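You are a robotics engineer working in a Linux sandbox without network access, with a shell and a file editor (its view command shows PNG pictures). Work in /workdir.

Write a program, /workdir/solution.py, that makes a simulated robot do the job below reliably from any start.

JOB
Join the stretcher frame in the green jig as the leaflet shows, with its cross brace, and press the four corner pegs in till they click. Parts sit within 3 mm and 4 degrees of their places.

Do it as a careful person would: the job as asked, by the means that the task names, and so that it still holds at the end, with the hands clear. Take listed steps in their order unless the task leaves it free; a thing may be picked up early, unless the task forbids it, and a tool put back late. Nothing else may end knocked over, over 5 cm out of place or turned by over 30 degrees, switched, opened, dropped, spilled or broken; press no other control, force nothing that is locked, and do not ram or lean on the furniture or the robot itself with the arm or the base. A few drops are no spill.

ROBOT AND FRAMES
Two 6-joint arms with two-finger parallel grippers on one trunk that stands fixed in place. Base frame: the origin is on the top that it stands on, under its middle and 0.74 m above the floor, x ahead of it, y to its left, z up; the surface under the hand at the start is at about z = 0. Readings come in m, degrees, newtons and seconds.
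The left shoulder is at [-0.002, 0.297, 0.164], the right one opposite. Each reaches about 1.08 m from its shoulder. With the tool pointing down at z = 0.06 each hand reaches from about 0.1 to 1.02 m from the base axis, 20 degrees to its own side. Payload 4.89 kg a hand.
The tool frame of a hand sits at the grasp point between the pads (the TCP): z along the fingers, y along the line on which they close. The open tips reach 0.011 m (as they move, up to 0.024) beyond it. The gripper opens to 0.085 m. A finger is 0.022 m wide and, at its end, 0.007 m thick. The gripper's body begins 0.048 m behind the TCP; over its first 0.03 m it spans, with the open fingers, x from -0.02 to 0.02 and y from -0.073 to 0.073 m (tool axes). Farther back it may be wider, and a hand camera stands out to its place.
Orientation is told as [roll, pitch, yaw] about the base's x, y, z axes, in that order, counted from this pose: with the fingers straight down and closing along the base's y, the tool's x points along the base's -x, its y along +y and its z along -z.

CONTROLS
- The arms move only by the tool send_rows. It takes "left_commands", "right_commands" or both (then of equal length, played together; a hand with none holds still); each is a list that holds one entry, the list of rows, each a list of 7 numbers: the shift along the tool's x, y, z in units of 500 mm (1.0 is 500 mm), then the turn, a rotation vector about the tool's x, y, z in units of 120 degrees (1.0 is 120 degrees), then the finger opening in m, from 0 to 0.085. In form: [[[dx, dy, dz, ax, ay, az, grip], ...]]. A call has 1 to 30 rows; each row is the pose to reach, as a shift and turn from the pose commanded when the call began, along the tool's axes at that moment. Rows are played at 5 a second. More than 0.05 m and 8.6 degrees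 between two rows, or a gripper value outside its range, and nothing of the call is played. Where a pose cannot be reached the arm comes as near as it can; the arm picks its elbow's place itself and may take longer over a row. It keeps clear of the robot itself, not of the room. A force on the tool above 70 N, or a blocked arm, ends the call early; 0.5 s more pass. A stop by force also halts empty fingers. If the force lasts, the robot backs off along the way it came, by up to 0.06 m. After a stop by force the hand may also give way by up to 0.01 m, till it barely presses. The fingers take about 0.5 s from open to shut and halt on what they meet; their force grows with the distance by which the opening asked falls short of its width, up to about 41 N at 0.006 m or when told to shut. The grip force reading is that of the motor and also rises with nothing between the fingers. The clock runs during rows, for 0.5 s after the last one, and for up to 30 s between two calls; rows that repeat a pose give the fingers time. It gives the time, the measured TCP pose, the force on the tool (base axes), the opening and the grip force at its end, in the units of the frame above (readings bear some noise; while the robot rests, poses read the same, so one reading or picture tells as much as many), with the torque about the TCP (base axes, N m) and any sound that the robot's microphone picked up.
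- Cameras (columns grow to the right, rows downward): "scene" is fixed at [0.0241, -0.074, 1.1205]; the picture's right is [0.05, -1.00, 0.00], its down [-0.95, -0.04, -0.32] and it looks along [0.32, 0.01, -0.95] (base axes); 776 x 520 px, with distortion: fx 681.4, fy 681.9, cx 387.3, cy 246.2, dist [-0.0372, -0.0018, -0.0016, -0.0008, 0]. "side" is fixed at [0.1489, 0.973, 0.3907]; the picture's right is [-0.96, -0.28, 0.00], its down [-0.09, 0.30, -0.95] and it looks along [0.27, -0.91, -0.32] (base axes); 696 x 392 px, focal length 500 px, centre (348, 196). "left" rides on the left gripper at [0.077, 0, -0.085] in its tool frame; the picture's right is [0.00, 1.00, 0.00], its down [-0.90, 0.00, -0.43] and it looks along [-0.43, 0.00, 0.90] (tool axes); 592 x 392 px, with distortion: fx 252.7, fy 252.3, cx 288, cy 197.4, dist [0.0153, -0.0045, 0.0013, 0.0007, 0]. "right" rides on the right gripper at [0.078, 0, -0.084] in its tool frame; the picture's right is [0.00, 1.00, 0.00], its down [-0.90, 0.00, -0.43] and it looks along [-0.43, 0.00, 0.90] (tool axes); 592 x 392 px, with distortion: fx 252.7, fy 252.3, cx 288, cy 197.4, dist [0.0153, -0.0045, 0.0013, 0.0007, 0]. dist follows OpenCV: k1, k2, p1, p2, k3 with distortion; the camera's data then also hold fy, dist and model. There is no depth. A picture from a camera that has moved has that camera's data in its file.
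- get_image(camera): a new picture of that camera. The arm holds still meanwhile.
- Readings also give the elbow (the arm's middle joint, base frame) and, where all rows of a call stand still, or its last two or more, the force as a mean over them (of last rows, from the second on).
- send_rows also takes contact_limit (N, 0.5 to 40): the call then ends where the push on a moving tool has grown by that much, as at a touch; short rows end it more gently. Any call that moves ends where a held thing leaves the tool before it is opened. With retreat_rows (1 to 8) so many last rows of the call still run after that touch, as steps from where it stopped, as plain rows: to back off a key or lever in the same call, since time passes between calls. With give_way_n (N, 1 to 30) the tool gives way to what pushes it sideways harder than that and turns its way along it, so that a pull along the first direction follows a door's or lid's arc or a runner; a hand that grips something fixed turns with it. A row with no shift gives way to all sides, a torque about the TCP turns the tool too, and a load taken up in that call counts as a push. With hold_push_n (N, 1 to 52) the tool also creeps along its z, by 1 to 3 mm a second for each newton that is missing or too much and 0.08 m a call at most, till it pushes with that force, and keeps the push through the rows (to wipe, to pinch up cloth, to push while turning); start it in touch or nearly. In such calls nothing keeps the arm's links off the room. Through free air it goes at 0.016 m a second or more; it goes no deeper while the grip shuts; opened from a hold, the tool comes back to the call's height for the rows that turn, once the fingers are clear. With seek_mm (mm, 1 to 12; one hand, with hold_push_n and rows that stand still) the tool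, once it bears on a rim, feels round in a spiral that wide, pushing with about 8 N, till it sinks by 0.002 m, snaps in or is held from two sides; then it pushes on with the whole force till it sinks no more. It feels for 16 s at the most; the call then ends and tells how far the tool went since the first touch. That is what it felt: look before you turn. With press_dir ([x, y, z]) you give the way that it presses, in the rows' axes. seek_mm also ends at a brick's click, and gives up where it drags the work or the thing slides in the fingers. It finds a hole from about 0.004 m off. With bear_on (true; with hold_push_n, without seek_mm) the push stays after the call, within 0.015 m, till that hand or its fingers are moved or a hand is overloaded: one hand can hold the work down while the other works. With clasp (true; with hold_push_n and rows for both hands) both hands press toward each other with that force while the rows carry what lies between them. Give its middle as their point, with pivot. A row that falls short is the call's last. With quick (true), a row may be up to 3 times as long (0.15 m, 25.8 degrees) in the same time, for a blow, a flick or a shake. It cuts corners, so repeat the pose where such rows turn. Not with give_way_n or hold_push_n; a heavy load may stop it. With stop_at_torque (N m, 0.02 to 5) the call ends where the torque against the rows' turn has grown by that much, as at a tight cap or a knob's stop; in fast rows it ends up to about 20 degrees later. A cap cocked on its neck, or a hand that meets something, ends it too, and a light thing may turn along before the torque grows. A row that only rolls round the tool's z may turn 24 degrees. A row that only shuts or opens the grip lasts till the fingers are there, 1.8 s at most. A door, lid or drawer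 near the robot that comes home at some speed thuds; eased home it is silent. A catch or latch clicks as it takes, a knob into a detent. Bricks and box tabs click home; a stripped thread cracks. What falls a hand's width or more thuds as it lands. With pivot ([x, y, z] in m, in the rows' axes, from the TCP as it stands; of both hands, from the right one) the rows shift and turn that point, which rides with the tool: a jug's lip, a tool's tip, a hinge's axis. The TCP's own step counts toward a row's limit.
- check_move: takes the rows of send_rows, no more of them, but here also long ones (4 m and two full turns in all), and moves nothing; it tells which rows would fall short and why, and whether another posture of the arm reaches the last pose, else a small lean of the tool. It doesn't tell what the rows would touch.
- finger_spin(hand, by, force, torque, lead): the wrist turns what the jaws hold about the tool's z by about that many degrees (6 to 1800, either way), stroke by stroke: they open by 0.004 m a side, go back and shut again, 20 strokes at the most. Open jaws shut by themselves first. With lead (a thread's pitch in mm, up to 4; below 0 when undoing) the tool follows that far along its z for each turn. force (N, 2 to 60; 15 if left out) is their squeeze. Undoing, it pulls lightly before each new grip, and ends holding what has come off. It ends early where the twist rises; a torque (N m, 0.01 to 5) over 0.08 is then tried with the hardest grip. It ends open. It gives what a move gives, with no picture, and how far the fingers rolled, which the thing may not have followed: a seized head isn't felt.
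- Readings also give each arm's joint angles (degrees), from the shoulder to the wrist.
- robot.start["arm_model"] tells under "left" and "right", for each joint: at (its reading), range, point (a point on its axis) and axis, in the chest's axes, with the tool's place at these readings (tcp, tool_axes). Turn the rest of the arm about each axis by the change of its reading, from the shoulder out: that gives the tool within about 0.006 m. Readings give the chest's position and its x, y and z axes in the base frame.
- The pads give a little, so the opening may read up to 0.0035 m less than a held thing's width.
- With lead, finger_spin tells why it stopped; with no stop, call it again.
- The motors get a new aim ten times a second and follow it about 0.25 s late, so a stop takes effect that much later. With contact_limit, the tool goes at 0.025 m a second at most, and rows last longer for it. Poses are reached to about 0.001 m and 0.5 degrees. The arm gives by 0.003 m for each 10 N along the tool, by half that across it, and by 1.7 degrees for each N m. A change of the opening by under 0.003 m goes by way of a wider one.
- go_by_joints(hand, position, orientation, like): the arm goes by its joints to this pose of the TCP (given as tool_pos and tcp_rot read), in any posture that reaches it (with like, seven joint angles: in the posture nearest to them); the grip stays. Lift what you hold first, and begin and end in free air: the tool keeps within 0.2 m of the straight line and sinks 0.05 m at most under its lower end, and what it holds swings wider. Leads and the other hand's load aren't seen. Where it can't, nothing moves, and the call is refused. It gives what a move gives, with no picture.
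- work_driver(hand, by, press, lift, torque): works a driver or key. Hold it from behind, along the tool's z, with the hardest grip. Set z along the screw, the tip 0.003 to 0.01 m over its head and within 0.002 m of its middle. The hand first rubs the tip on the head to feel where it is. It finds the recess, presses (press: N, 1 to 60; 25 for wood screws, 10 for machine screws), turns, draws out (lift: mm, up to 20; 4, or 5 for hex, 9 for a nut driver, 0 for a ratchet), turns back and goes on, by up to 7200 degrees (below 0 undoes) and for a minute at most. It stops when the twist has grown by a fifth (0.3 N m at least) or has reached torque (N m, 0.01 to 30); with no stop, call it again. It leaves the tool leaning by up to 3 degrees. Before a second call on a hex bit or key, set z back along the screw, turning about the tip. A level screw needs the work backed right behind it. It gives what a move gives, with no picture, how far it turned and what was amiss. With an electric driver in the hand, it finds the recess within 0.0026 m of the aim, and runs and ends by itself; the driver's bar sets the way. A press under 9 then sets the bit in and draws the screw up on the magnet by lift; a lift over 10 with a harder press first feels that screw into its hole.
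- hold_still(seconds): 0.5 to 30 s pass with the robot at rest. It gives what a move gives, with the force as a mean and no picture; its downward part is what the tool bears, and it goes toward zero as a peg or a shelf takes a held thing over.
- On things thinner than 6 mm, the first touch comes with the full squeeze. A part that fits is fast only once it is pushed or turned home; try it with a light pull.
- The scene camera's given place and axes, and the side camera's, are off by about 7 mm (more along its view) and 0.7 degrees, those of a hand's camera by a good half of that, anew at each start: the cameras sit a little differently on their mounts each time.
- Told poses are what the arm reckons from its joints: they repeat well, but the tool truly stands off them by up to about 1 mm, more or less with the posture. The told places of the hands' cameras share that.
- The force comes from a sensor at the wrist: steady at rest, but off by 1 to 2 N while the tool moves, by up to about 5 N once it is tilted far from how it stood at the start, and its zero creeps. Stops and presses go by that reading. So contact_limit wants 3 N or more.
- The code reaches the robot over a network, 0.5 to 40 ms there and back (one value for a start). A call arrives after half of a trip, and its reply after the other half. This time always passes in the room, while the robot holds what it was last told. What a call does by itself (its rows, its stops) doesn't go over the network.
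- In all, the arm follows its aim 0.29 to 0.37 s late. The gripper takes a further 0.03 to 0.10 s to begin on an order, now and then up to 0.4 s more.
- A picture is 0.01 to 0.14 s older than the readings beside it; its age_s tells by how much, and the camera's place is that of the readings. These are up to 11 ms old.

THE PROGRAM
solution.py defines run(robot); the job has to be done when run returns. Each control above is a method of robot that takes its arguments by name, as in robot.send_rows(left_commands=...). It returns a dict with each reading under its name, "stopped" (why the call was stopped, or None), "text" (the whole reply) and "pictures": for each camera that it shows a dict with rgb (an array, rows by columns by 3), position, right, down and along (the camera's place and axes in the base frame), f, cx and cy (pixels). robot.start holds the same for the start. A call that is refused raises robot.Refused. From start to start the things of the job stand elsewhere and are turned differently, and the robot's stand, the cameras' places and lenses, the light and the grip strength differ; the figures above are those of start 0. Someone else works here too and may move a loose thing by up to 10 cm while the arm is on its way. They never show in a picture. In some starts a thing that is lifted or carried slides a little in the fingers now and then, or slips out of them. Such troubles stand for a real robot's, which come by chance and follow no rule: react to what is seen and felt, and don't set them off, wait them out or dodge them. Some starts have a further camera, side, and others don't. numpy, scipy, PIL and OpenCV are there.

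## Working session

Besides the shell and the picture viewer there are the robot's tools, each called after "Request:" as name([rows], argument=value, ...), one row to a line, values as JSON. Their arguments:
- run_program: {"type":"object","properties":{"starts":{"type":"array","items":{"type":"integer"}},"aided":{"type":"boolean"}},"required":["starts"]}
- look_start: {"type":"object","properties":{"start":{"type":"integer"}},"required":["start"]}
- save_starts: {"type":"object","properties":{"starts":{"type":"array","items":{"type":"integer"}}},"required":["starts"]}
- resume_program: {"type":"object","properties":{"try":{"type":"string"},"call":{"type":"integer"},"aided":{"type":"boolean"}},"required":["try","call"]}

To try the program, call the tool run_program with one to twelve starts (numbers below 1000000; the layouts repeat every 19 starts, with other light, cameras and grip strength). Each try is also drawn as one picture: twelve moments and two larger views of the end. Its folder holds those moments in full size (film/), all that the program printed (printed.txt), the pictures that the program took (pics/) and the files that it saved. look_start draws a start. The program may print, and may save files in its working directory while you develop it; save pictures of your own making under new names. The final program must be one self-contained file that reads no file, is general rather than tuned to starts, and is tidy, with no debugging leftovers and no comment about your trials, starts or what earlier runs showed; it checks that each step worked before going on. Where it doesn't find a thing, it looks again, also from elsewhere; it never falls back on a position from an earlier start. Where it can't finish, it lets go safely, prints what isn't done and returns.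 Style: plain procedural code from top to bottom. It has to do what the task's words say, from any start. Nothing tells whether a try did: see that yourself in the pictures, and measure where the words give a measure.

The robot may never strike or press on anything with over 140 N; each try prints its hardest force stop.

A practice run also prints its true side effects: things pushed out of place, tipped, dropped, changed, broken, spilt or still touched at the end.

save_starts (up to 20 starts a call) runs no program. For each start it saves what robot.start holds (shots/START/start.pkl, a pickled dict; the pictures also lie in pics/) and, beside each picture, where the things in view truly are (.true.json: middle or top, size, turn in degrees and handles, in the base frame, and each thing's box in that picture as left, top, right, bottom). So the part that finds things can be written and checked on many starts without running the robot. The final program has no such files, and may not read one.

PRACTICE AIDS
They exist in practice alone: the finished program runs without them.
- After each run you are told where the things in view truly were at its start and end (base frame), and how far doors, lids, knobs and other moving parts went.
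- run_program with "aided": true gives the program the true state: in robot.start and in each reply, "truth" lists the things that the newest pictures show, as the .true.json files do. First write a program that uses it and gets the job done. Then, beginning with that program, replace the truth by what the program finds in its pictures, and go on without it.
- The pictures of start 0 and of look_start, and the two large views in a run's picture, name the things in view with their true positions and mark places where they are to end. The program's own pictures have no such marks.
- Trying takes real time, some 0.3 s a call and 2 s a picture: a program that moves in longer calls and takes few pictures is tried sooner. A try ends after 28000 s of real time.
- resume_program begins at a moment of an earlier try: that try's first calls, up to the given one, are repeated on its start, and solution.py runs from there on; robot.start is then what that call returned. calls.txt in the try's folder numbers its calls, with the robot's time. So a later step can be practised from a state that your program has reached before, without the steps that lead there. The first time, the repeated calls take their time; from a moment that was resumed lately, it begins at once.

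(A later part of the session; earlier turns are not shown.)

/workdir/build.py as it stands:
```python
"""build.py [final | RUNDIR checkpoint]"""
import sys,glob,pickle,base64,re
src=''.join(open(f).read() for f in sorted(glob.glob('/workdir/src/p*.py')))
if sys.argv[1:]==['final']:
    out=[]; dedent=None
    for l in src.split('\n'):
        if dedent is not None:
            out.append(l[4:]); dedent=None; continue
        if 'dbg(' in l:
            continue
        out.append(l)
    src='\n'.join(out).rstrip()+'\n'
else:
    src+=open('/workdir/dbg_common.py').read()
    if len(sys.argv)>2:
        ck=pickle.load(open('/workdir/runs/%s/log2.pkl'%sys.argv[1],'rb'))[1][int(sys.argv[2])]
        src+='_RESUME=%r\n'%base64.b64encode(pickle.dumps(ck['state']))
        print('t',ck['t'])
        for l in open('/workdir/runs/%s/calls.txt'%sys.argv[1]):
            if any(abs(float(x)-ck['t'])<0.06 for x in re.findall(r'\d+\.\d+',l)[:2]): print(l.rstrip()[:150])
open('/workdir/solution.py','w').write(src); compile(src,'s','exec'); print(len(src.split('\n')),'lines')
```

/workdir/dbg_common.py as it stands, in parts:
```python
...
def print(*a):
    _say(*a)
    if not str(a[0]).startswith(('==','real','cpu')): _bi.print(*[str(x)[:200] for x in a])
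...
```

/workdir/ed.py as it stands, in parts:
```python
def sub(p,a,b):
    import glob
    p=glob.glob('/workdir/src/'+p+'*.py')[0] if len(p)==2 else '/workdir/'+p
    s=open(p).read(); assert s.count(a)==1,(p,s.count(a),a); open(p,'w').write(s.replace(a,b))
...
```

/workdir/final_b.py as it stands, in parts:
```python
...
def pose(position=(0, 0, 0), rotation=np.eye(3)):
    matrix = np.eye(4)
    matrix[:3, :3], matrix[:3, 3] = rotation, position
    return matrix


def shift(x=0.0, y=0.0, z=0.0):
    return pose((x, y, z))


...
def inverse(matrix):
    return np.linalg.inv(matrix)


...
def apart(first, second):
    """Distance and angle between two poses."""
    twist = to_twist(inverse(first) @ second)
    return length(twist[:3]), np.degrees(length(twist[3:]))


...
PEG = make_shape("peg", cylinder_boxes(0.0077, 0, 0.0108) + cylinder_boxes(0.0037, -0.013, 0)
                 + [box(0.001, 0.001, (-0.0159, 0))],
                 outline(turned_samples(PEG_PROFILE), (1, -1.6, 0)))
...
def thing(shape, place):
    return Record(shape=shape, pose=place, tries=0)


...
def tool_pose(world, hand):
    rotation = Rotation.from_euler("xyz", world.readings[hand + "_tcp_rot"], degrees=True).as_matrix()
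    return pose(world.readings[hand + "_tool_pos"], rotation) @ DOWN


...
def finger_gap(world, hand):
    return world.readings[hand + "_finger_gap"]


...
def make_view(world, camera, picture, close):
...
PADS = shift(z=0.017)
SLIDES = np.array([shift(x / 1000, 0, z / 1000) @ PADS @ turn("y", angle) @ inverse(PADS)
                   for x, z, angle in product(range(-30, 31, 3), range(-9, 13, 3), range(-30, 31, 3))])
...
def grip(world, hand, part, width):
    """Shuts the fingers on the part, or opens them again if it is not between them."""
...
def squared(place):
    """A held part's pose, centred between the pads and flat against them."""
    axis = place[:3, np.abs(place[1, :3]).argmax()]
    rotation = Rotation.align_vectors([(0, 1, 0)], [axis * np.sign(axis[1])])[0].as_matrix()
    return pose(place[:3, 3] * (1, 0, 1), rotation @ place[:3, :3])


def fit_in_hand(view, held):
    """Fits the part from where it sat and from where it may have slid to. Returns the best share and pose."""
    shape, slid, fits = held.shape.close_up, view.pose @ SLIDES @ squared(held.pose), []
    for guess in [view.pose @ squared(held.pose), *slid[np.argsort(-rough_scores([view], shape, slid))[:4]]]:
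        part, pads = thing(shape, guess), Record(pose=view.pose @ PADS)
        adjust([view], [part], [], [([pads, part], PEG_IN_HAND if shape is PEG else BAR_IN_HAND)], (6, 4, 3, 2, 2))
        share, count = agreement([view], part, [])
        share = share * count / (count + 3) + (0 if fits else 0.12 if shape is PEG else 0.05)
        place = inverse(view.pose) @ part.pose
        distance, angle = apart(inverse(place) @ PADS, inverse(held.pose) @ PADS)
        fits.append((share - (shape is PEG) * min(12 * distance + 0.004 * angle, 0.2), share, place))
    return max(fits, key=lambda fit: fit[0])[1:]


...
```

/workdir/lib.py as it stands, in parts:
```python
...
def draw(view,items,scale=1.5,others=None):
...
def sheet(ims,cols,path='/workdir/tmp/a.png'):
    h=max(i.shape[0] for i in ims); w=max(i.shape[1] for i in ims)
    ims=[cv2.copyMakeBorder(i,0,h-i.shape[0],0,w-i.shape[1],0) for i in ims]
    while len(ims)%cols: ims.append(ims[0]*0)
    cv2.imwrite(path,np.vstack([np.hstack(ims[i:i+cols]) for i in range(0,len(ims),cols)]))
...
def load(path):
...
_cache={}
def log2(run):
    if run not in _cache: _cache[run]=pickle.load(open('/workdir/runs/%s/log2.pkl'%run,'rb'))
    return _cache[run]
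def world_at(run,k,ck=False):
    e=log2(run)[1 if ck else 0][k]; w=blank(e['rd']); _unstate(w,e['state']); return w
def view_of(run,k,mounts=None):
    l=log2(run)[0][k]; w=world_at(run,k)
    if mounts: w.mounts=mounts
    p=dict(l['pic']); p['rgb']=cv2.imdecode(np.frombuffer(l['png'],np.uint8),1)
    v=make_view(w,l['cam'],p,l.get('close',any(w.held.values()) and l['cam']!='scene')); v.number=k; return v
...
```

View /workdir/tmp/a.png

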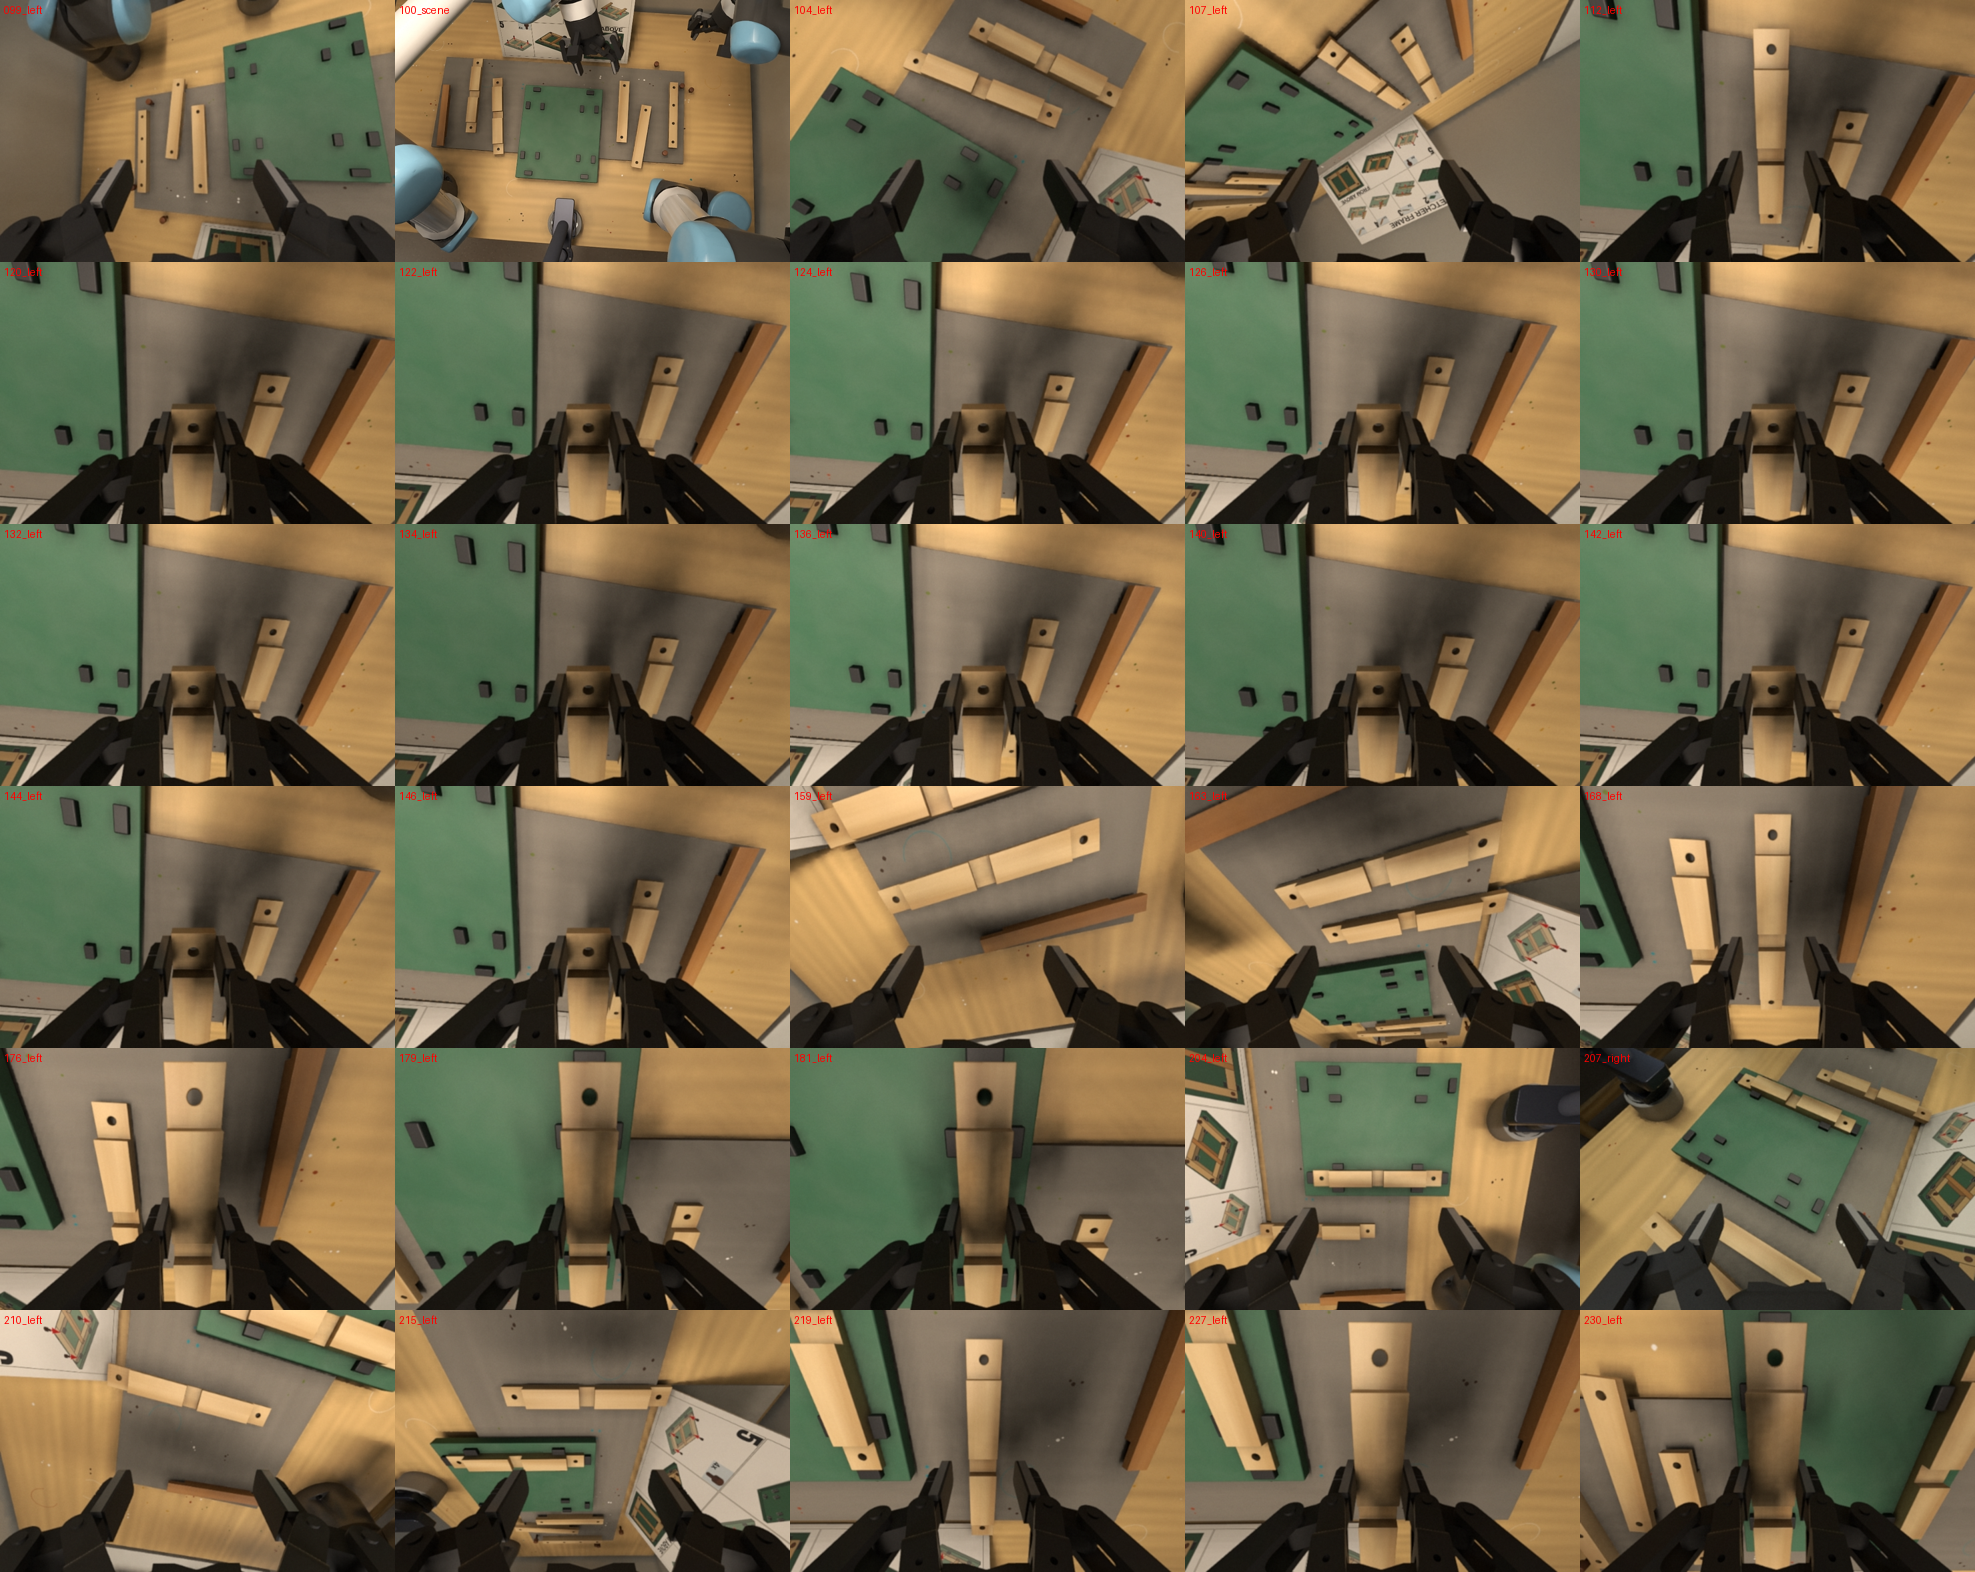

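```bash
cd /workdir && cat lib.py | head -120; cat ed.py; cat runs/042_start1015/pics/120_left.json; grep -n "def take_view" -A32 solution.py; grep -n "def rough_scores" -A25 solution.py; grep -n "def told_mount" -A16 solution.py
```

```text
import glob as _g
exec(''.join(open(f).read() for f in sorted(_g.glob('/workdir/src/p*.py'))))
np.set_printoptions(precision=4,suppress=True,linewidth=200)
def blank(readings):
    return Record(robot=None,readings=readings,opening={h:0.085 for h in HANDS},held={h:None for h in HANDS},heard='',mounts={},joined=[],loose=[],lost=[],refused={h:[] for h in HANDS},room_margin=0.015,idle_steps=0)
def draw(view,items,scale=1.5,others=None):
    im=np.clip(view.rgb[:,:,::-1]*(0.6+0.4*view.free[...,None]),0,255).astype(np.uint8)
    im=cv2.resize(im,None,fx=scale,fy=scale,interpolation=cv2.INTER_CUBIC)
    for it in items:
        m=match_edges(view,it,items if others is None else others,2)
        if not m: continue
        px=project(view,apply(it.pose,m.points)); ok=m.trust*np.exp(-(m.offsets/1.3)**4)>0.5
        for p,o in zip(px,ok): cv2.circle(im,tuple(((p+0.5)*scale-0.5).round().astype(int).tolist()),1,(255,255,0) if o else (0,0,255),-1)
    return im
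def sheet(ims,cols,path='/workdir/tmp/a.png'):
    h=max(i.shape[0] for i in ims); w=max(i.shape[1] for i in ims)
    ims=[cv2.copyMakeBorder(i,0,h-i.shape[0],0,w-i.shape[1],0) for i in ims]
    while len(ims)%cols: ims.append(ims[0]*0)
    cv2.imwrite(path,np.vstack([np.hstack(ims[i:i+cols]) for i in range(0,len(ims),cols)]))
import pickle,time,truth as TR
def load(path):
    L,mounts,poses,rw,fw=pickle.load(open(path+'/log.pkl','rb'))[:5]
    w=blank(None); w.mounts={k:Record(pose=p) for k,p in mounts.items()}
    w.jig=thing(JIG,poses['jig']); w.board=thing(BOARD,poses['board']); w.leaflet=thing(LEAFLET,poses['leaflet']); w.right_wall=rw; w.far_wall=fw
    V=[]
    for k,l in enumerate(L):
        w.readings=l['rd']; p=dict(l['pic']); p['rgb']=cv2.imdecode(np.frombuffer(l['png'],np.uint8),1)
        V.append(make_view(w,l['cam'],p)); V[-1].number=k
    return w,V
NAMES={'long bar':'long stretcher bar','short bar':'short stretcher bar','cross brace':'cross brace','peg':'corner peg'}
def compare(parts,s):
    T=[t for t in TR.truth(s%19) if t['name'] in NAMES.values()]
    for p in parts:
        c=apply(p.pose,p.shape.bounds.mean(0)); t=min(T,key=lambda t:length(c-t['centre'])+(t['name']!=NAMES[p.shape.name])*0.01); t['hit']=1
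        e=(c-t['centre'])*1000; tilt=np.degrees(np.arccos(np.clip(p.pose[2,2],-1,1)))
        bad=length(e)>3 or abs(tilt-t['tilt'])>8 or t['name']!=NAMES[p.shape.name]
        print('  ','BAD' if bad else '   ',p.shape.name,c.round(3),'err',e.round(1),'tilt',round(tilt),t['tilt'],'fit',round(getattr(p,'fit',0),2))
    for t in T:
        if 'hit' not in t: print('   MISSED',t['name'],t['centre'],t['tilt'])
def true_world(s):
    st=TR.start(s); w=blank(st); w.lost=[]; T=TR.truth(s); g=lambda n:[t for t in T if t['name']==n]
    w.robot=Record(start=st); w.mounts={c:told_mount(w,c) for c in st['pictures']}
    b=np.array((g('stretcher work board') or [dict(centre=[.359,.098,0])])[0]['centre']); l=(g('stretcher leaflet') or [dict(centre=[.634,.133])])[0]['centre']; j=g('stretcher jig')[0]
    w.board=thing(BOARD,shift(b[0],b[1],.014)); w.jig=thing(JIG,shift(*j['centre'][:2],.034)@turn('z',j['yaw']))
    w.leaflet=thing(LEAFLET,shift(l[0]-.0965,l[1],.005)@turn('y',30)); w.right_wall=b[1]-.635; w.far_wall=b[0]+.375
    for t in T:
        for sh,_ in PART_COUNTS:
            if NAMES[sh.name]!=t['name']: continue
            P=shift(*t['centre'])@turn('z',t['yaw']); opts=[P@turn(a,k*t['tilt']) for a in ('x','y') for k in (1,-1)]
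            if sh is PEG: opts=[o@shift(z=.0025) for o in opts]
            if t['tilt']==90: opts=opts[:2]
            def bad(o): return abs(distance_to_things(apply(o,sh.surface),[w.board,w.jig]).min())
            p=thing(sh,min(opts,key=bad)); lay_flat(w,p); p.true=t; w.loose.append(p)
    return w

_SH={s.name:s for s in (LONG_BAR,SHORT_BAR,BRACE,PEG,JIG,BOARD,LEAFLET)}
_pk=pickle
_d=open('/workdir/dbg_common.py').read()
exec(_d[_d.index('def tw('):_d.index('def _rd(')])
_cache={}
def log2(run):
    if run not in _cache: _cache[run]=pickle.load(open('/workdir/runs/%s/log2.pkl'%run,'rb'))
    return _cache[run]
def world_at(run,k,ck=False):
    e=log2(run)[1 if ck else 0][k]; w=blank(e['rd']); _unstate(w,e['state']); return w
def view_of(run,k,mounts=None):
    l=log2(run)[0][k]; w=world_at(run,k)
    if mounts: w.mounts=mounts
    p=dict(l['pic']); p['rgb']=cv2.imdecode(np.frombuffer(l['png'],np.uint8),1)
    v=make_view(w,l['cam'],p,l.get('close',any(w.held.values()) and l['cam']!='scene')); v.number=k; return v
def things_at(run,k):
    w=world_at(run,k)
    return [x for x in [w.board,w.jig]+w.joined+w.loose if x]+[thing(h.shape,tool_pose(w,n)@h.pose) for n,h in w.held.items() if h]
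def show(run,ks,cols=2,scale=1.3,marks=True):
    ims=[]
    for k in ks:
        im=draw(view_of(run,k),things_at(run,k) if marks else [],scale); cv2.putText(im,str(k),(5,20),0,0.7,(255,255,255),2); ims.append(im)
    sheet(ims,cols)
def dbg(*a): print('   ',*a)
def crop(run,k,point,items=None,half=55,scale=4,gamma=0.8,text=''):
    v=view_of(run,k); im=draw(v,items or [],scale,[]); im=cv2.copyMakeBorder(im,*[half*scale]*4,0)
    c=(np.clip(project(v,np.array(point,float)[None])[0],0,np.array(v.free.shape[::-1])-1)*scale).astype(int)
    im=im[c[1]:c[1]+2*half*scale,c[0]:c[0]+2*half*scale].copy(); im=(255*(im/255)**gamma).astype(np.uint8)
    cv2.putText(im,'%s %d %s %s'%(run[4:],k,v.camera,text),(5,20),0,0.55,(255,255,0),2); return im
def sub(p,a,b):
    import glob
    p=glob.glob('/workdir/src/'+p+'*.py')[0] if len(p)==2 else '/workdir/'+p
    s=open(p).read(); assert s.count(a)==1,(p,s.count(a),a); open(p,'w').write(s.replace(a,b))
def func(p,name,new):
    import glob,re
    p=glob.glob('/workdir/src/'+p+'*.py')[0]; s=open(p).read()
    i=s.index('def %s('%name); m=re.search(r'\n\n\n|\Z',s[i:]); j=i+m.start()
    new=new.strip('\n')
    open(p,'w').write(s[:i]+new+s[j:] if new else s[:i]+s[j+3:])
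{"position": [0.2082, 0.2277, 0.1932], "right": [-0.1373, 0.9905, 0.0043], "down": [0.897, 0.1225, 0.4247], "along": [0.4202, 0.0621, -0.9053], "f": 252.7, "cx": 288.0, "cy": 197.4, "fy": 252.3, "dist": [0.0153, -0.0045, 0.0013, 0.0007, 0], "model": "radial", "age_s": 0.091}706:def take_view(world, camera, close=False):
707-    return make_view(world, camera, world.robot.get_image(camera=camera)["pictures"][camera], close)
708-
709-
710-# ---------------------------------------------------------------- fitting shapes to edges
711-
712-FIXED = 1e-7
713-ON_ITS_FACE = np.array([0.02, 0.02, FIXED, FIXED, FIXED, 0.1])
714-ANY_WAY = np.array([0.01, 0.01, 0.01, 0.2, 0.2, 0.2])
715-
716-
717-def facing_samples(samples, eyes):
718-    """Which edge samples can be seen from each eye, as far as the faces that meet there tell."""
719-    sight = unit(eyes[..., None, :] - samples[:, 0])
720-    first, second = dot(sight, samples[:, 2]), dot(sight, samples[:, 3])
721-    return np.where(samples[:, 4].any(axis=1), first * second < 0, np.maximum(first, second) > 0.2)
722-
723-
724-def visible_samples(view, item, others):
725-    """The item's edge samples that neither it, nor the others, nor the robot hide in the view."""
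726-    samples, eye = item.shape.samples, camera_pose(view)[:3, 3]
727-    local_eye = apply(inverse(item.pose), eye)
728-    samples = samples[facing_samples(samples, local_eye)]
729-    samples = samples[~rays_hit(samples[:, 0], local_eye, item.shape.boxes, behind=item.shape is PEG)]
730-    points = apply(item.pose, samples[:, 0])
731-    hidden = np.zeros(len(points), bool)
732-    for other in others:
733-        if other is not item:
734-            back = inverse(other.pose)
735-            hidden |= rays_hit(apply(back, points + 0.002 * unit(eye - points)), apply(back, eye), other.shape.boxes)
736-    samples, points = samples[~hidden], points[~hidden]
737-    return samples[read_at(view.free, project(view, points)) > 0.9] if len(samples) else samples
738-
1039:def rough_scores(views, shape, poses):
1040-    """For each pose of the shape, by how much its edge samples find edges in the views."""
1041-    samples, scores = shape.samples, np.zeros(len(poses))
1042-    for view in views:
1043-        if view.edges is None:
1044-            view.edges = (edge_maps(view.rgb, view.free) - 0.35 * view.free[..., None]).astype(np.float16)
1045-        local = (inverse(camera_pose(view)) @ poses).astype(np.float32)
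1046-        which, sample = np.nonzero(facing_samples(samples, inverse(local)[:, :3, 3]))
1047-        pixels, ahead = (to_pixels(view, apply(local, samples[:, 0] + step * samples[:, 1])[which, sample])
1048-                         for step in (0, 0.001))
1049-        direction = np.arctan2(*(ahead - pixels).T[::-1]) * DIRECTIONS / np.pi + DIRECTIONS / 2
1050-        column, row = np.clip(pixels.round(), 0, np.array(view.free.shape[::-1]) - 1).astype(int).T
1051-        scores += np.bincount(which, view.edges[row, column, direction.round().astype(int) % DIRECTIONS], len(poses))
1052-    return scores
1053-
1054-
1055-def seen_from_above(world, view, centre, radius):
1056-    """The view drawn on a level grid: the grid's points, colours, and where a new part could show."""
1057-    unexplained, eye = view.free.copy(), camera_pose(view)[:3, 3]
1058-    for item in known_things(world):
1059-        samples = visible_samples(view, item, [])
1060-        ends = [project(view, apply(item.pose, samples[:, 0] + step * samples[:, 1])) for step in (-0.011, 0.011)]
1061-        cv2.polylines(unexplained, list(np.stack(ends, axis=1).round().astype(np.int32)), False, 0, 5)
1062-    for step in (0.02, SEARCH_STEP):
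1063-        ticks = np.arange(-radius, radius, step)
1064-        grid = np.stack(np.meshgrid(centre[0] + ticks, centre[1] + ticks, [SEARCH_HEIGHT]), axis=-1)[:, :, 0]
689:def told_mount(world, camera):
690-    """The camera's pose on what carries it, as the robot tells it at the start."""
691-    picture = world.robot.start["pictures"][camera]
692-    axes = Rotation.from_matrix(np.transpose([picture[key] for key in ("right", "down", "along")]))
693-    return Record(pose=inverse(carrier_pose(world, camera)) @ pose(picture["position"], axes.as_matrix()))
694-
695-
696-def make_view(world, camera, picture, close):
697-    view = Record(camera=camera, pose=carrier_pose(world, camera), mount=world.mounts[camera], edges=None,
698-                  rgb=cv2.GaussianBlur(np.asarray(picture["rgb"], np.float32), (0, 0), 0.8),
699-                  focal=np.array([picture["f"], picture.get("fy", picture["f"])]),
700-                  centre=np.array([picture["cx"], picture["cy"]]),
701-                  distortion=np.array(picture.get("dist", [0.0] * 4)[:4], float))
702-    view.free = free_pixels(world, view, close)
703-    return view
704-
705-
```

```bash
cd /workdir && cp -r src src_bak42 && cat > tmp/e1.py <<'E'
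import sys; sys.path.insert(0,'/workdir')
from ed import *
sub('p7','''    """Fits the part from where it sat and from where it may have slid to. Returns the best share and pose."""
    shape, slid, fits = held.shape.close_up, view.pose @ SLIDES @ squared(held.pose), []
''','''    """Fits the part from where it sat and from where it may have slid to. Returns the best share and pose.

    After a failure a bar is sought all along its length, as it may have been moved just before the grip.
    """
    shape, fits = held.shape.close_up, []
    lengthwise = (-0.12, -0.06, 0, 0.06, 0.12) if held.failures > 1 and shape is not PEG else (0,)
    slid = np.concatenate([view.pose @ SLIDES @ squared(held.pose) @ shift(x) for x in lengthwise])
''')
E
python tmp/e1.py; grep -n "close_up" src/*.py; python build.py
```

```text
src/p1_shapes.py:192:    shape.close_up = make_shape(name, boxes, dense + holes)
src/p1_shapes.py:210:PEG.surface, PEG.close_up = PEG.samples[:, 0], PEG
src/p7_handling.py:52:    shape, fits = held.shape.close_up, []
2186 lines
```

Request:
run_program(starts=[1015,1003,157,1020], aided=false)

```text
start 1015: the program ran to its end; ended at 1141 s after 668 calls; force stops 0; side effects: none; picture: runs/043_start1015/film.png
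truly, at the start (base frame, m): stretcher jig middle [0.276, 0.039, 0.028], turned 0.0 degrees; long stretcher bar middle [0.32, 0.244, 0.023], turned -172.0 degrees; short stretcher bar middle [0.359, -0.154, 0.023], turned 0.0 degrees; long stretcher bar middle [0.384, 0.33, 0.023], turned 3.0 degrees; short stretcher bar middle [0.282, -0.215, 0.023], turned -7.0 degrees; cross brace middle [0.308, 0.418, 0.023], turned -177.0 degrees; corner peg middle [0.448, -0.373, 0.014], turned 96.0 degrees; corner peg middle [0.455, -0.339, 0.028], turned 32.0 degrees; corner peg middle [0.232, -0.289, 0.028], turned 162.0 degrees; corner peg middle [0.531, -0.257, 0.014], turned 135.0 degrees; stretcher work board middle [0.359, 0.048, 0.016], turned -90.0 degrees; stretcher leaflet middle [0.627, 0.05, 0.133], turned -90.0 degrees
truly, at the end (base frame, m): stretcher jig middle [0.276, 0.039, 0.028], turned 0.0 degrees; long stretcher bar middle [0.276, 0.124, 0.043], turned -180.0 degrees; short stretcher bar middle [0.387, 0.039, 0.043], turned 90.0 degrees; long stretcher bar middle [0.276, -0.047, 0.043], turned 0.0 degrees; short stretcher bar middle [0.164, 0.039, 0.043], turned -90.0 degrees; cross brace middle [0.276, 0.039, 0.043], turned -90.0 degrees; corner peg middle [0.165, -0.047, 0.049], turned -149.0 degrees; corner peg middle [0.387, 0.125, 0.05], turned 141.0 degrees; corner peg middle [0.165, 0.124, 0.05], turned 173.0 degrees; corner peg middle [0.387, -0.046, 0.05], turned 153.0 degrees; stretcher leaflet middle [0.627, 0.05, 0.133], turned -90.0 degrees
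Setback: the fingers did not get the long bar.
PLAY right 12 short by [0.0133 1.8186] joints [31.9, 7.9, 0.0, 117.3, 125.1, 90.3, 3.5] other [ -8. -12. 104.  92.  90.   0.] 
   stopped in row 14 (right hand): the held thing left the tool; the commanded pose is now the measured one
Setback: the right arm was stopped: stopped in row 14 (right hand): the held thing left the tool; the commanded pose is now the measured one.
The peg has left the fingers.
Setback: the right hand was stopped: stopped in row 4 (right hand): the force on the tool changed by as much as was asked; the commanded pose now lies on the row's line, as far along as the tool got.
The frame is joined, and its four pegs are pressed home.

start 1003: the program ran to its end; ended at 1068 s after 618 calls; force stops 0; side effects: none; picture: runs/043_start1003/film.png
truly, at the start (base frame, m): stretcher jig middle [0.324, 0.11, 0.028], turned 88.0 degrees; long stretcher bar middle [0.309, 0.3, 0.023], turned 0.0 degrees; short stretcher bar middle [0.309, -0.104, 0.023], turned 0.0 degrees; long stretcher bar middle [0.386, 0.353, 0.023], turned -3.0 degrees; short stretcher bar middle [0.303, -0.205, 0.023], turned -8.0 degrees; cross brace middle [0.249, 0.551, 0.009], turned -168.0 degrees; corner peg middle [0.136, -0.196, 0.014], turned 89.0 degrees; corner peg middle [0.232, -0.35, 0.014], turned -71.0 degrees; corner peg middle [0.351, -0.311, 0.014], turned -149.0 degrees; corner peg middle [0.166, -0.023, 0.028], turned 71.0 degrees
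truly, at the end (base frame, m): stretcher jig middle [0.324, 0.11, 0.028], turned 88.0 degrees; long stretcher bar middle [0.238, 0.113, 0.043], turned 88.0 degrees; short stretcher bar middle [0.32, -0.001, 0.043], turned -1.0 degrees; long stretcher bar middle [0.409, 0.108, 0.043], turned -92.0 degrees; short stretcher bar middle [0.327, 0.221, 0.043], turned -1.0 degrees; cross brace middle [0.324, 0.11, 0.043], turned -2.0 degrees; corner peg middle [0.235, 0.002, 0.05], turned 119.0 degrees; corner peg middle [0.242, 0.224, 0.049], turned -27.0 degrees; corner peg middle [0.413, 0.219, 0.05], turned -59.0 degrees; corner peg middle [0.406, -0.003, 0.05], turned 63.0 degrees; stretcher leaflet middle [0.577, 0.098, 0.133], turned -90.0 degrees; stretcher work board middle [0.309, 0.098, 0.016], turned -90.0 degrees
The frame is joined, and its four pegs are pressed home.

start 157: the program ran to its end; ended at 1042 s after 587 calls; force stops 0; side effects: none; picture: runs/043_start157/film.png
truly, at the start (base frame, m): stretcher jig middle [0.293, 0.002, 0.028], turned 179.0 degrees; long stretcher bar middle [0.359, 0.25, 0.023], turned 0.0 degrees; short stretcher bar middle [0.359, -0.154, 0.023], turned 0.0 degrees; long stretcher bar middle [0.256, 0.322, 0.023], turned -176.0 degrees; short stretcher bar middle [0.491, -0.382, 0.009], turned -176.0 degrees; cross brace middle [0.401, 0.457, 0.021], turned -52.0 degrees; corner peg middle [0.229, -0.403, 0.014], turned 83.0 degrees; corner peg middle [0.198, -0.148, 0.014], turned 76.0 degrees; corner peg middle [0.139, -0.309, 0.008], turned 27.0 degrees; corner peg middle [0.512, -0.31, 0.028], turned -42.0 degrees; stretcher work board middle [0.359, 0.048, 0.016], turned -90.0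 degrees; stretcher leaflet middle [0.631, 0.029, 0.133], turned -90.0 degrees
truly, at the end (base frame, m): stretcher jig middle [0.293, 0.002, 0.028], turned 179.0 degrees; long stretcher bar middle [0.294, 0.087, 0.043], turned -1.0 degrees; short stretcher bar middle [0.404, 0.0, 0.043], turned 89.0 degrees; long stretcher bar middle [0.291, -0.083, 0.043], turned -1.0 degrees; short stretcher bar middle [0.181, 0.004, 0.043], turned 89.0 degrees; cross brace middle [0.293, 0.002, 0.043], turned 89.0 degrees; corner peg middle [0.405, 0.085, 0.049], turned -171.0 degrees; corner peg middle [0.183, 0.089, 0.05], turned 94.0 degrees; corner peg middle [0.402, -0.086, 0.05], turned 108.0 degrees; corner peg middle [0.18, -0.081, 0.05], turned 2.0 degrees; stretcher leaflet middle [0.631, 0.029, 0.133], turned -90.0 degrees
The frame is joined, and its four pegs are pressed home.

start 1020: the program ran to its end; ended at 1056 s after 628 calls; force stops 0; side effects: none; picture: runs/043_start1020/film.png
truly, at the start (base frame, m): stretcher jig middle [0.309, 0.098, 0.028], turned -90.0 degrees; long stretcher bar middle [0.309, 0.3, 0.023], turned 0.0 degrees; short stretcher bar middle [0.478, -0.3, 0.02], turned 123.0 degrees; long stretcher bar middle [0.309, 0.368, 0.023], turned 0.0 degrees; short stretcher bar middle [0.309, -0.172, 0.023], turned 0.0 degrees; cross brace middle [0.297, 0.517, 0.018], turned 19.0 degrees; corner peg middle [0.278, -0.356, 0.014], turned 9.0 degrees; corner peg middle [0.093, -0.194, 0.008], turned -84.0 degrees; corner peg middle [0.122, -0.275, 0.014], turned -128.0 degrees; corner peg middle [0.141, -0.145, 0.014], turned -87.0 degrees; stretcher leaflet middle [0.577, 0.098, 0.133], turned -90.0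 degrees; stretcher work board middle [0.309, 0.098, 0.016], turned -90.0 degrees
truly, at the end (base frame, m): stretcher jig middle [0.309, 0.098, 0.028], turned -90.0 degrees; long stretcher bar middle [0.223, 0.098, 0.043], turned 90.0 degrees; short stretcher bar middle [0.31, 0.209, 0.043], turned 180.0 degrees; long stretcher bar middle [0.395, 0.098, 0.043], turned 90.0 degrees; short stretcher bar middle [0.309, -0.013, 0.043], turned -180.0 degrees; cross brace middle [0.309, 0.098, 0.043], turned 180.0 degrees; corner peg middle [0.224, 0.209, 0.05], turned 57.0 degrees; corner peg middle [0.223, -0.013, 0.05], turned -56.0 degrees; corner peg middle [0.395, -0.013, 0.05], turned -71.0 degrees; corner peg middle [0.395, 0.209, 0.05], turned -24.0 degrees; stretcher leaflet middle [0.577, 0.098, 0.133], turned -90.0 degrees; stretcher work board middle [0.309, 0.098, 0.016], turned -90.0 degrees
Setback: the long bar has slipped.
The long bar has left the fingers.
The frame is joined, and its four pegs are pressed home.
```

```bash
cd /workdir && cat > tmp/t_end.py <<'E'
import sys; sys.path.insert(0,'/workdir')
from lib import *
import json
from PIL import Image
run='043_start1015'
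L=log2(run)[0]
k=next(i for i in range(len(L)) if world_at(run,i).held['left'] and L[i]['cam']=='left')
w=world_at(run,k); held=w.held['left']; print(k,held.shape.name,held.pose)
w0=Record(robot=Record(start=None))
j0=json.load(open('runs/042_start1015/pics/000_left.json'))
def cam(j):
    return pose(j['position'],Rotation.from_matrix(np.transpose([j[key] for key in ('right','down','along')])).as_matrix())
told=inverse(tool_pose(w,'left'))@cam(L[k]['pic'])
ims=[]
for n in (120,122,124,126):
    j=json.load(open('runs/042_start1015/pics/%d_left.json'%n)); j['rgb']=np.array(Image.open('runs/042_start1015/pics/%d_left.png'%n).convert('RGB'))
    v=make_view(w,'left',j,True); v.number=n
    v.pose=cam(j)@inverse(told)
    for failures in (1,2):
        h=Record(shape=held.shape,pose=pose((np.sign(held.pose[0,3])*0.035,*held.pose[1:3,3]),held.pose[:3,:3]),width=held.width,failures=failures)
        t=time.time(); share,place=fit_in_hand(v,h); print(n,failures,round(share,2),place[:3,3],place[2,:3],'%.1fs'%(time.time()-t))
    ims.append(draw(v,[thing(held.shape.close_up,v.pose@place)],1.3))
sheet(ims,2)
E
python tmp/t_end.py
```

```text
23 long bar [[-1.     -0.0025 -0.0018 -0.0348]
 [-0.0025  1.     -0.0035  0.0002]
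 [ 0.0018 -0.0035 -1.      0.0176]
 [ 0.      0.      0.      1.    ]]
    held 120 [0.09 0.28 0.23 0.27 0.19] 69 mm [21.1 -0.2  2.5] deg [ 0.2  5.7 -0.1]
120 1 0.28 [-0.0137  0.      0.0236] [ 0.1016 -0.0001 -0.9948] 0.3s
    held 120 [0.09 0.92 0.9  0.91 0.73] 38 mm [-79.6  -0.2  -2.5] deg [ 0.2 -3.5 -0.2]
120 2 0.92 [-0.1146  0.0001  0.0129] [-0.0589  0.0002 -0.9983] 1.1s
    held 122 [0.11 0.25 0.25 0.22 0.22] 64 mm [26.6 -0.2 -5.2] deg [ 0.2  8.6 -0.1]
122 1 0.25 [-0.008   0.      0.0176] [ 0.1518  0.0001 -0.9884] 0.3s
    held 122 [0.11 0.92 0.87 0.91 0.88] 39 mm [-79.7  -0.2  -2.5] deg [ 0.2 -3.5 -0.2]
122 2 0.92 [-0.1147  0.0001  0.0129] [-0.0597  0.0002 -0.9982] 1.1s
    held 124 [0.11 0.21 0.25 0.22 0.18] 58 mm [15.1 -0.2 12.1] deg [ 0.2  0.5 -0.1]
124 1 0.25 [-0.0199  0.      0.03  ] [ 0.0101 -0.0002 -0.9999] 0.2s
    held 124 [0.11 0.91 0.88 0.9  0.88] 38 mm [-79.7  -0.1  -2.5] deg [ 0.2 -3.4 -0.2]
124 2 0.91 [-0.1146  0.0001  0.013 ] [-0.0581  0.0001 -0.9983] 0.9s
    held 126 [0.13 0.24 0.26 0.32 0.25] 56 mm [ 9.8 -0.3 -8.9] deg [ 0.1 30.2 -0.2]
126 1 0.32 [-0.0202 -0.0001  0.0262] [ 0.5045 -0.0005 -0.8634] 0.3s
    held 126 [0.13 0.92 0.9  0.91 0.72] 38 mm [-79.8  -0.2  -2.4] deg [ 0.2 -3.5 -0.2]
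126 2 0.92 [-0.1147  0.0001  0.0131] [-0.0592  0.0002 -0.9982] 1.2s
```

```bash
cd /workdir && cat > tmp/t_end2.py <<'E'
import sys; sys.path.insert(0,'/workdir')
import lib
from lib import *
import glob,os
lib.dbg=lambda *a:None
runs=sorted(os.path.basename(os.path.dirname(p)) for p in glob.glob('runs/04[3]_*/log2.pkl')+glob.glob('runs/037_*/log2.pkl'))[int(sys.argv[1])::2]
n=bad=0
for run in runs:
    L=log2(run)[0]
    for k in range(len(L)):
        cam=L[k]['cam']
        if cam=='scene' or not L[k].get('close'): continue
        w=world_at(run,k); held=w.held[cam]
        if not held or held.shape is PEG: continue
        v=view_of(run,k); res=[]
        for f in (1,2):
            held.failures=f; res.append(fit_in_hand(v,held))
        d,a=apart(inverse(res[0][1])@PADS,inverse(res[1][1])@PADS); n+=1
        if d>0.001 or a>1.5:
            bad+=1; print(run,k,held.shape.name,'%.2f %.2f'%(res[0][0],res[1][0]),'%.1f mm %.1f deg'%(d*1000,a),'gap',finger_gap(w,cam),flush=True)
    lib._cache.clear()
print(n,bad)
E
(OMP_NUM_THREADS=1 python tmp/t_end2.py 0 > tmp/o0.txt 2>&1 & OMP_NUM_THREADS=1 python tmp/t_end2.py 1 > tmp/o1.txt 2>&1; wait); cat tmp/o0.txt tmp/o1.txt
```

```text
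037_start154 44 cross brace 0.87 0.83 6.4 mm 0.3 deg gap 0.0221
043_start1020 31 long bar 0.38 0.38 117.3 mm 53.8 deg gap 0.0
148 2
123 0
```

```bash
cd /workdir && cat > tmp/t3.py <<'E'
import sys; sys.path.insert(0,'/workdir')
from lib import *
run='037_start154'; k=44
L=log2(run)[0]; cam=L[k]['cam']; w=world_at(run,k); held=w.held[cam]; print(held.failures); v=view_of(run,k); ims=[]
for f in (1,2):
    held.failures=f; s,p=fit_in_hand(v,held); ims.append(draw(v,[thing(held.shape.close_up,v.pose@p)],1.5))
sheet(ims,2)
E
python tmp/t3.py; grep -n "held 4[2-7] " runs/037_start154/dbg.txt
```

```text
1
    held 44 [0.83 0.78 0.87 0.6  0.63] 38 mm [ 5.9  0.1 -2.5] deg [-0.  -0.2 -0. ]
    held 44 [0.83 0.76 0.75 0.78 0.75] 37 mm [ 0.   0.1 -0.2] deg [-0.   0.1 -0. ]
61:   [363] held 42 [0.94 0.89 0.86 0.82 0.59] 38 mm [0.2 0.  0.7] deg [ 0.2  0.2 -0. ]
63:   [374] held 43 [0.88 0.83 0.63 0.64 0.81] 35 mm [ 0.1  0.1 -0.2] deg [-0.  -0.1 -0. ]
64:   [376] held 44 [0.83 0.78 0.87 0.6  0.63] 38 mm [ 5.9  0.1 -2.5] deg [-0.  -0.2 -0. ]
65:   [379] held 45 [0.93 0.88 0.74 0.44 0.88] 35 mm [ 0.  -0.  -0.3] deg [ 0.  -0.   0.1]
```

```bash
cd /workdir && python build.py final && awk 'length>120' solution.py | head; grep -n dbg solution.py | head; cp solution.py final_c.py; diff final_b.py final_c.py
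```

```text
2070 lines
1633,1634c1633,1639
<     """Fits the part from where it sat and from where it may have slid to. Returns the best share and pose."""
<     shape, slid, fits = held.shape.close_up, view.pose @ SLIDES @ squared(held.pose), []
---
>     """Fits the part from where it sat and from where it may have slid to. Returns the best share and pose.
> 
>     After a failure a bar is sought all along its length, as it may have been moved just before the grip.
>     """
>     shape, fits = held.shape.close_up, []
>     lengthwise = (-0.12, -0.06, 0, 0.06, 0.12) if held.failures > 1 and shape is not PEG else (0,)
>     slid = np.concatenate([view.pose @ SLIDES @ squared(held.pose) @ shift(x) for x in lengthwise])
```

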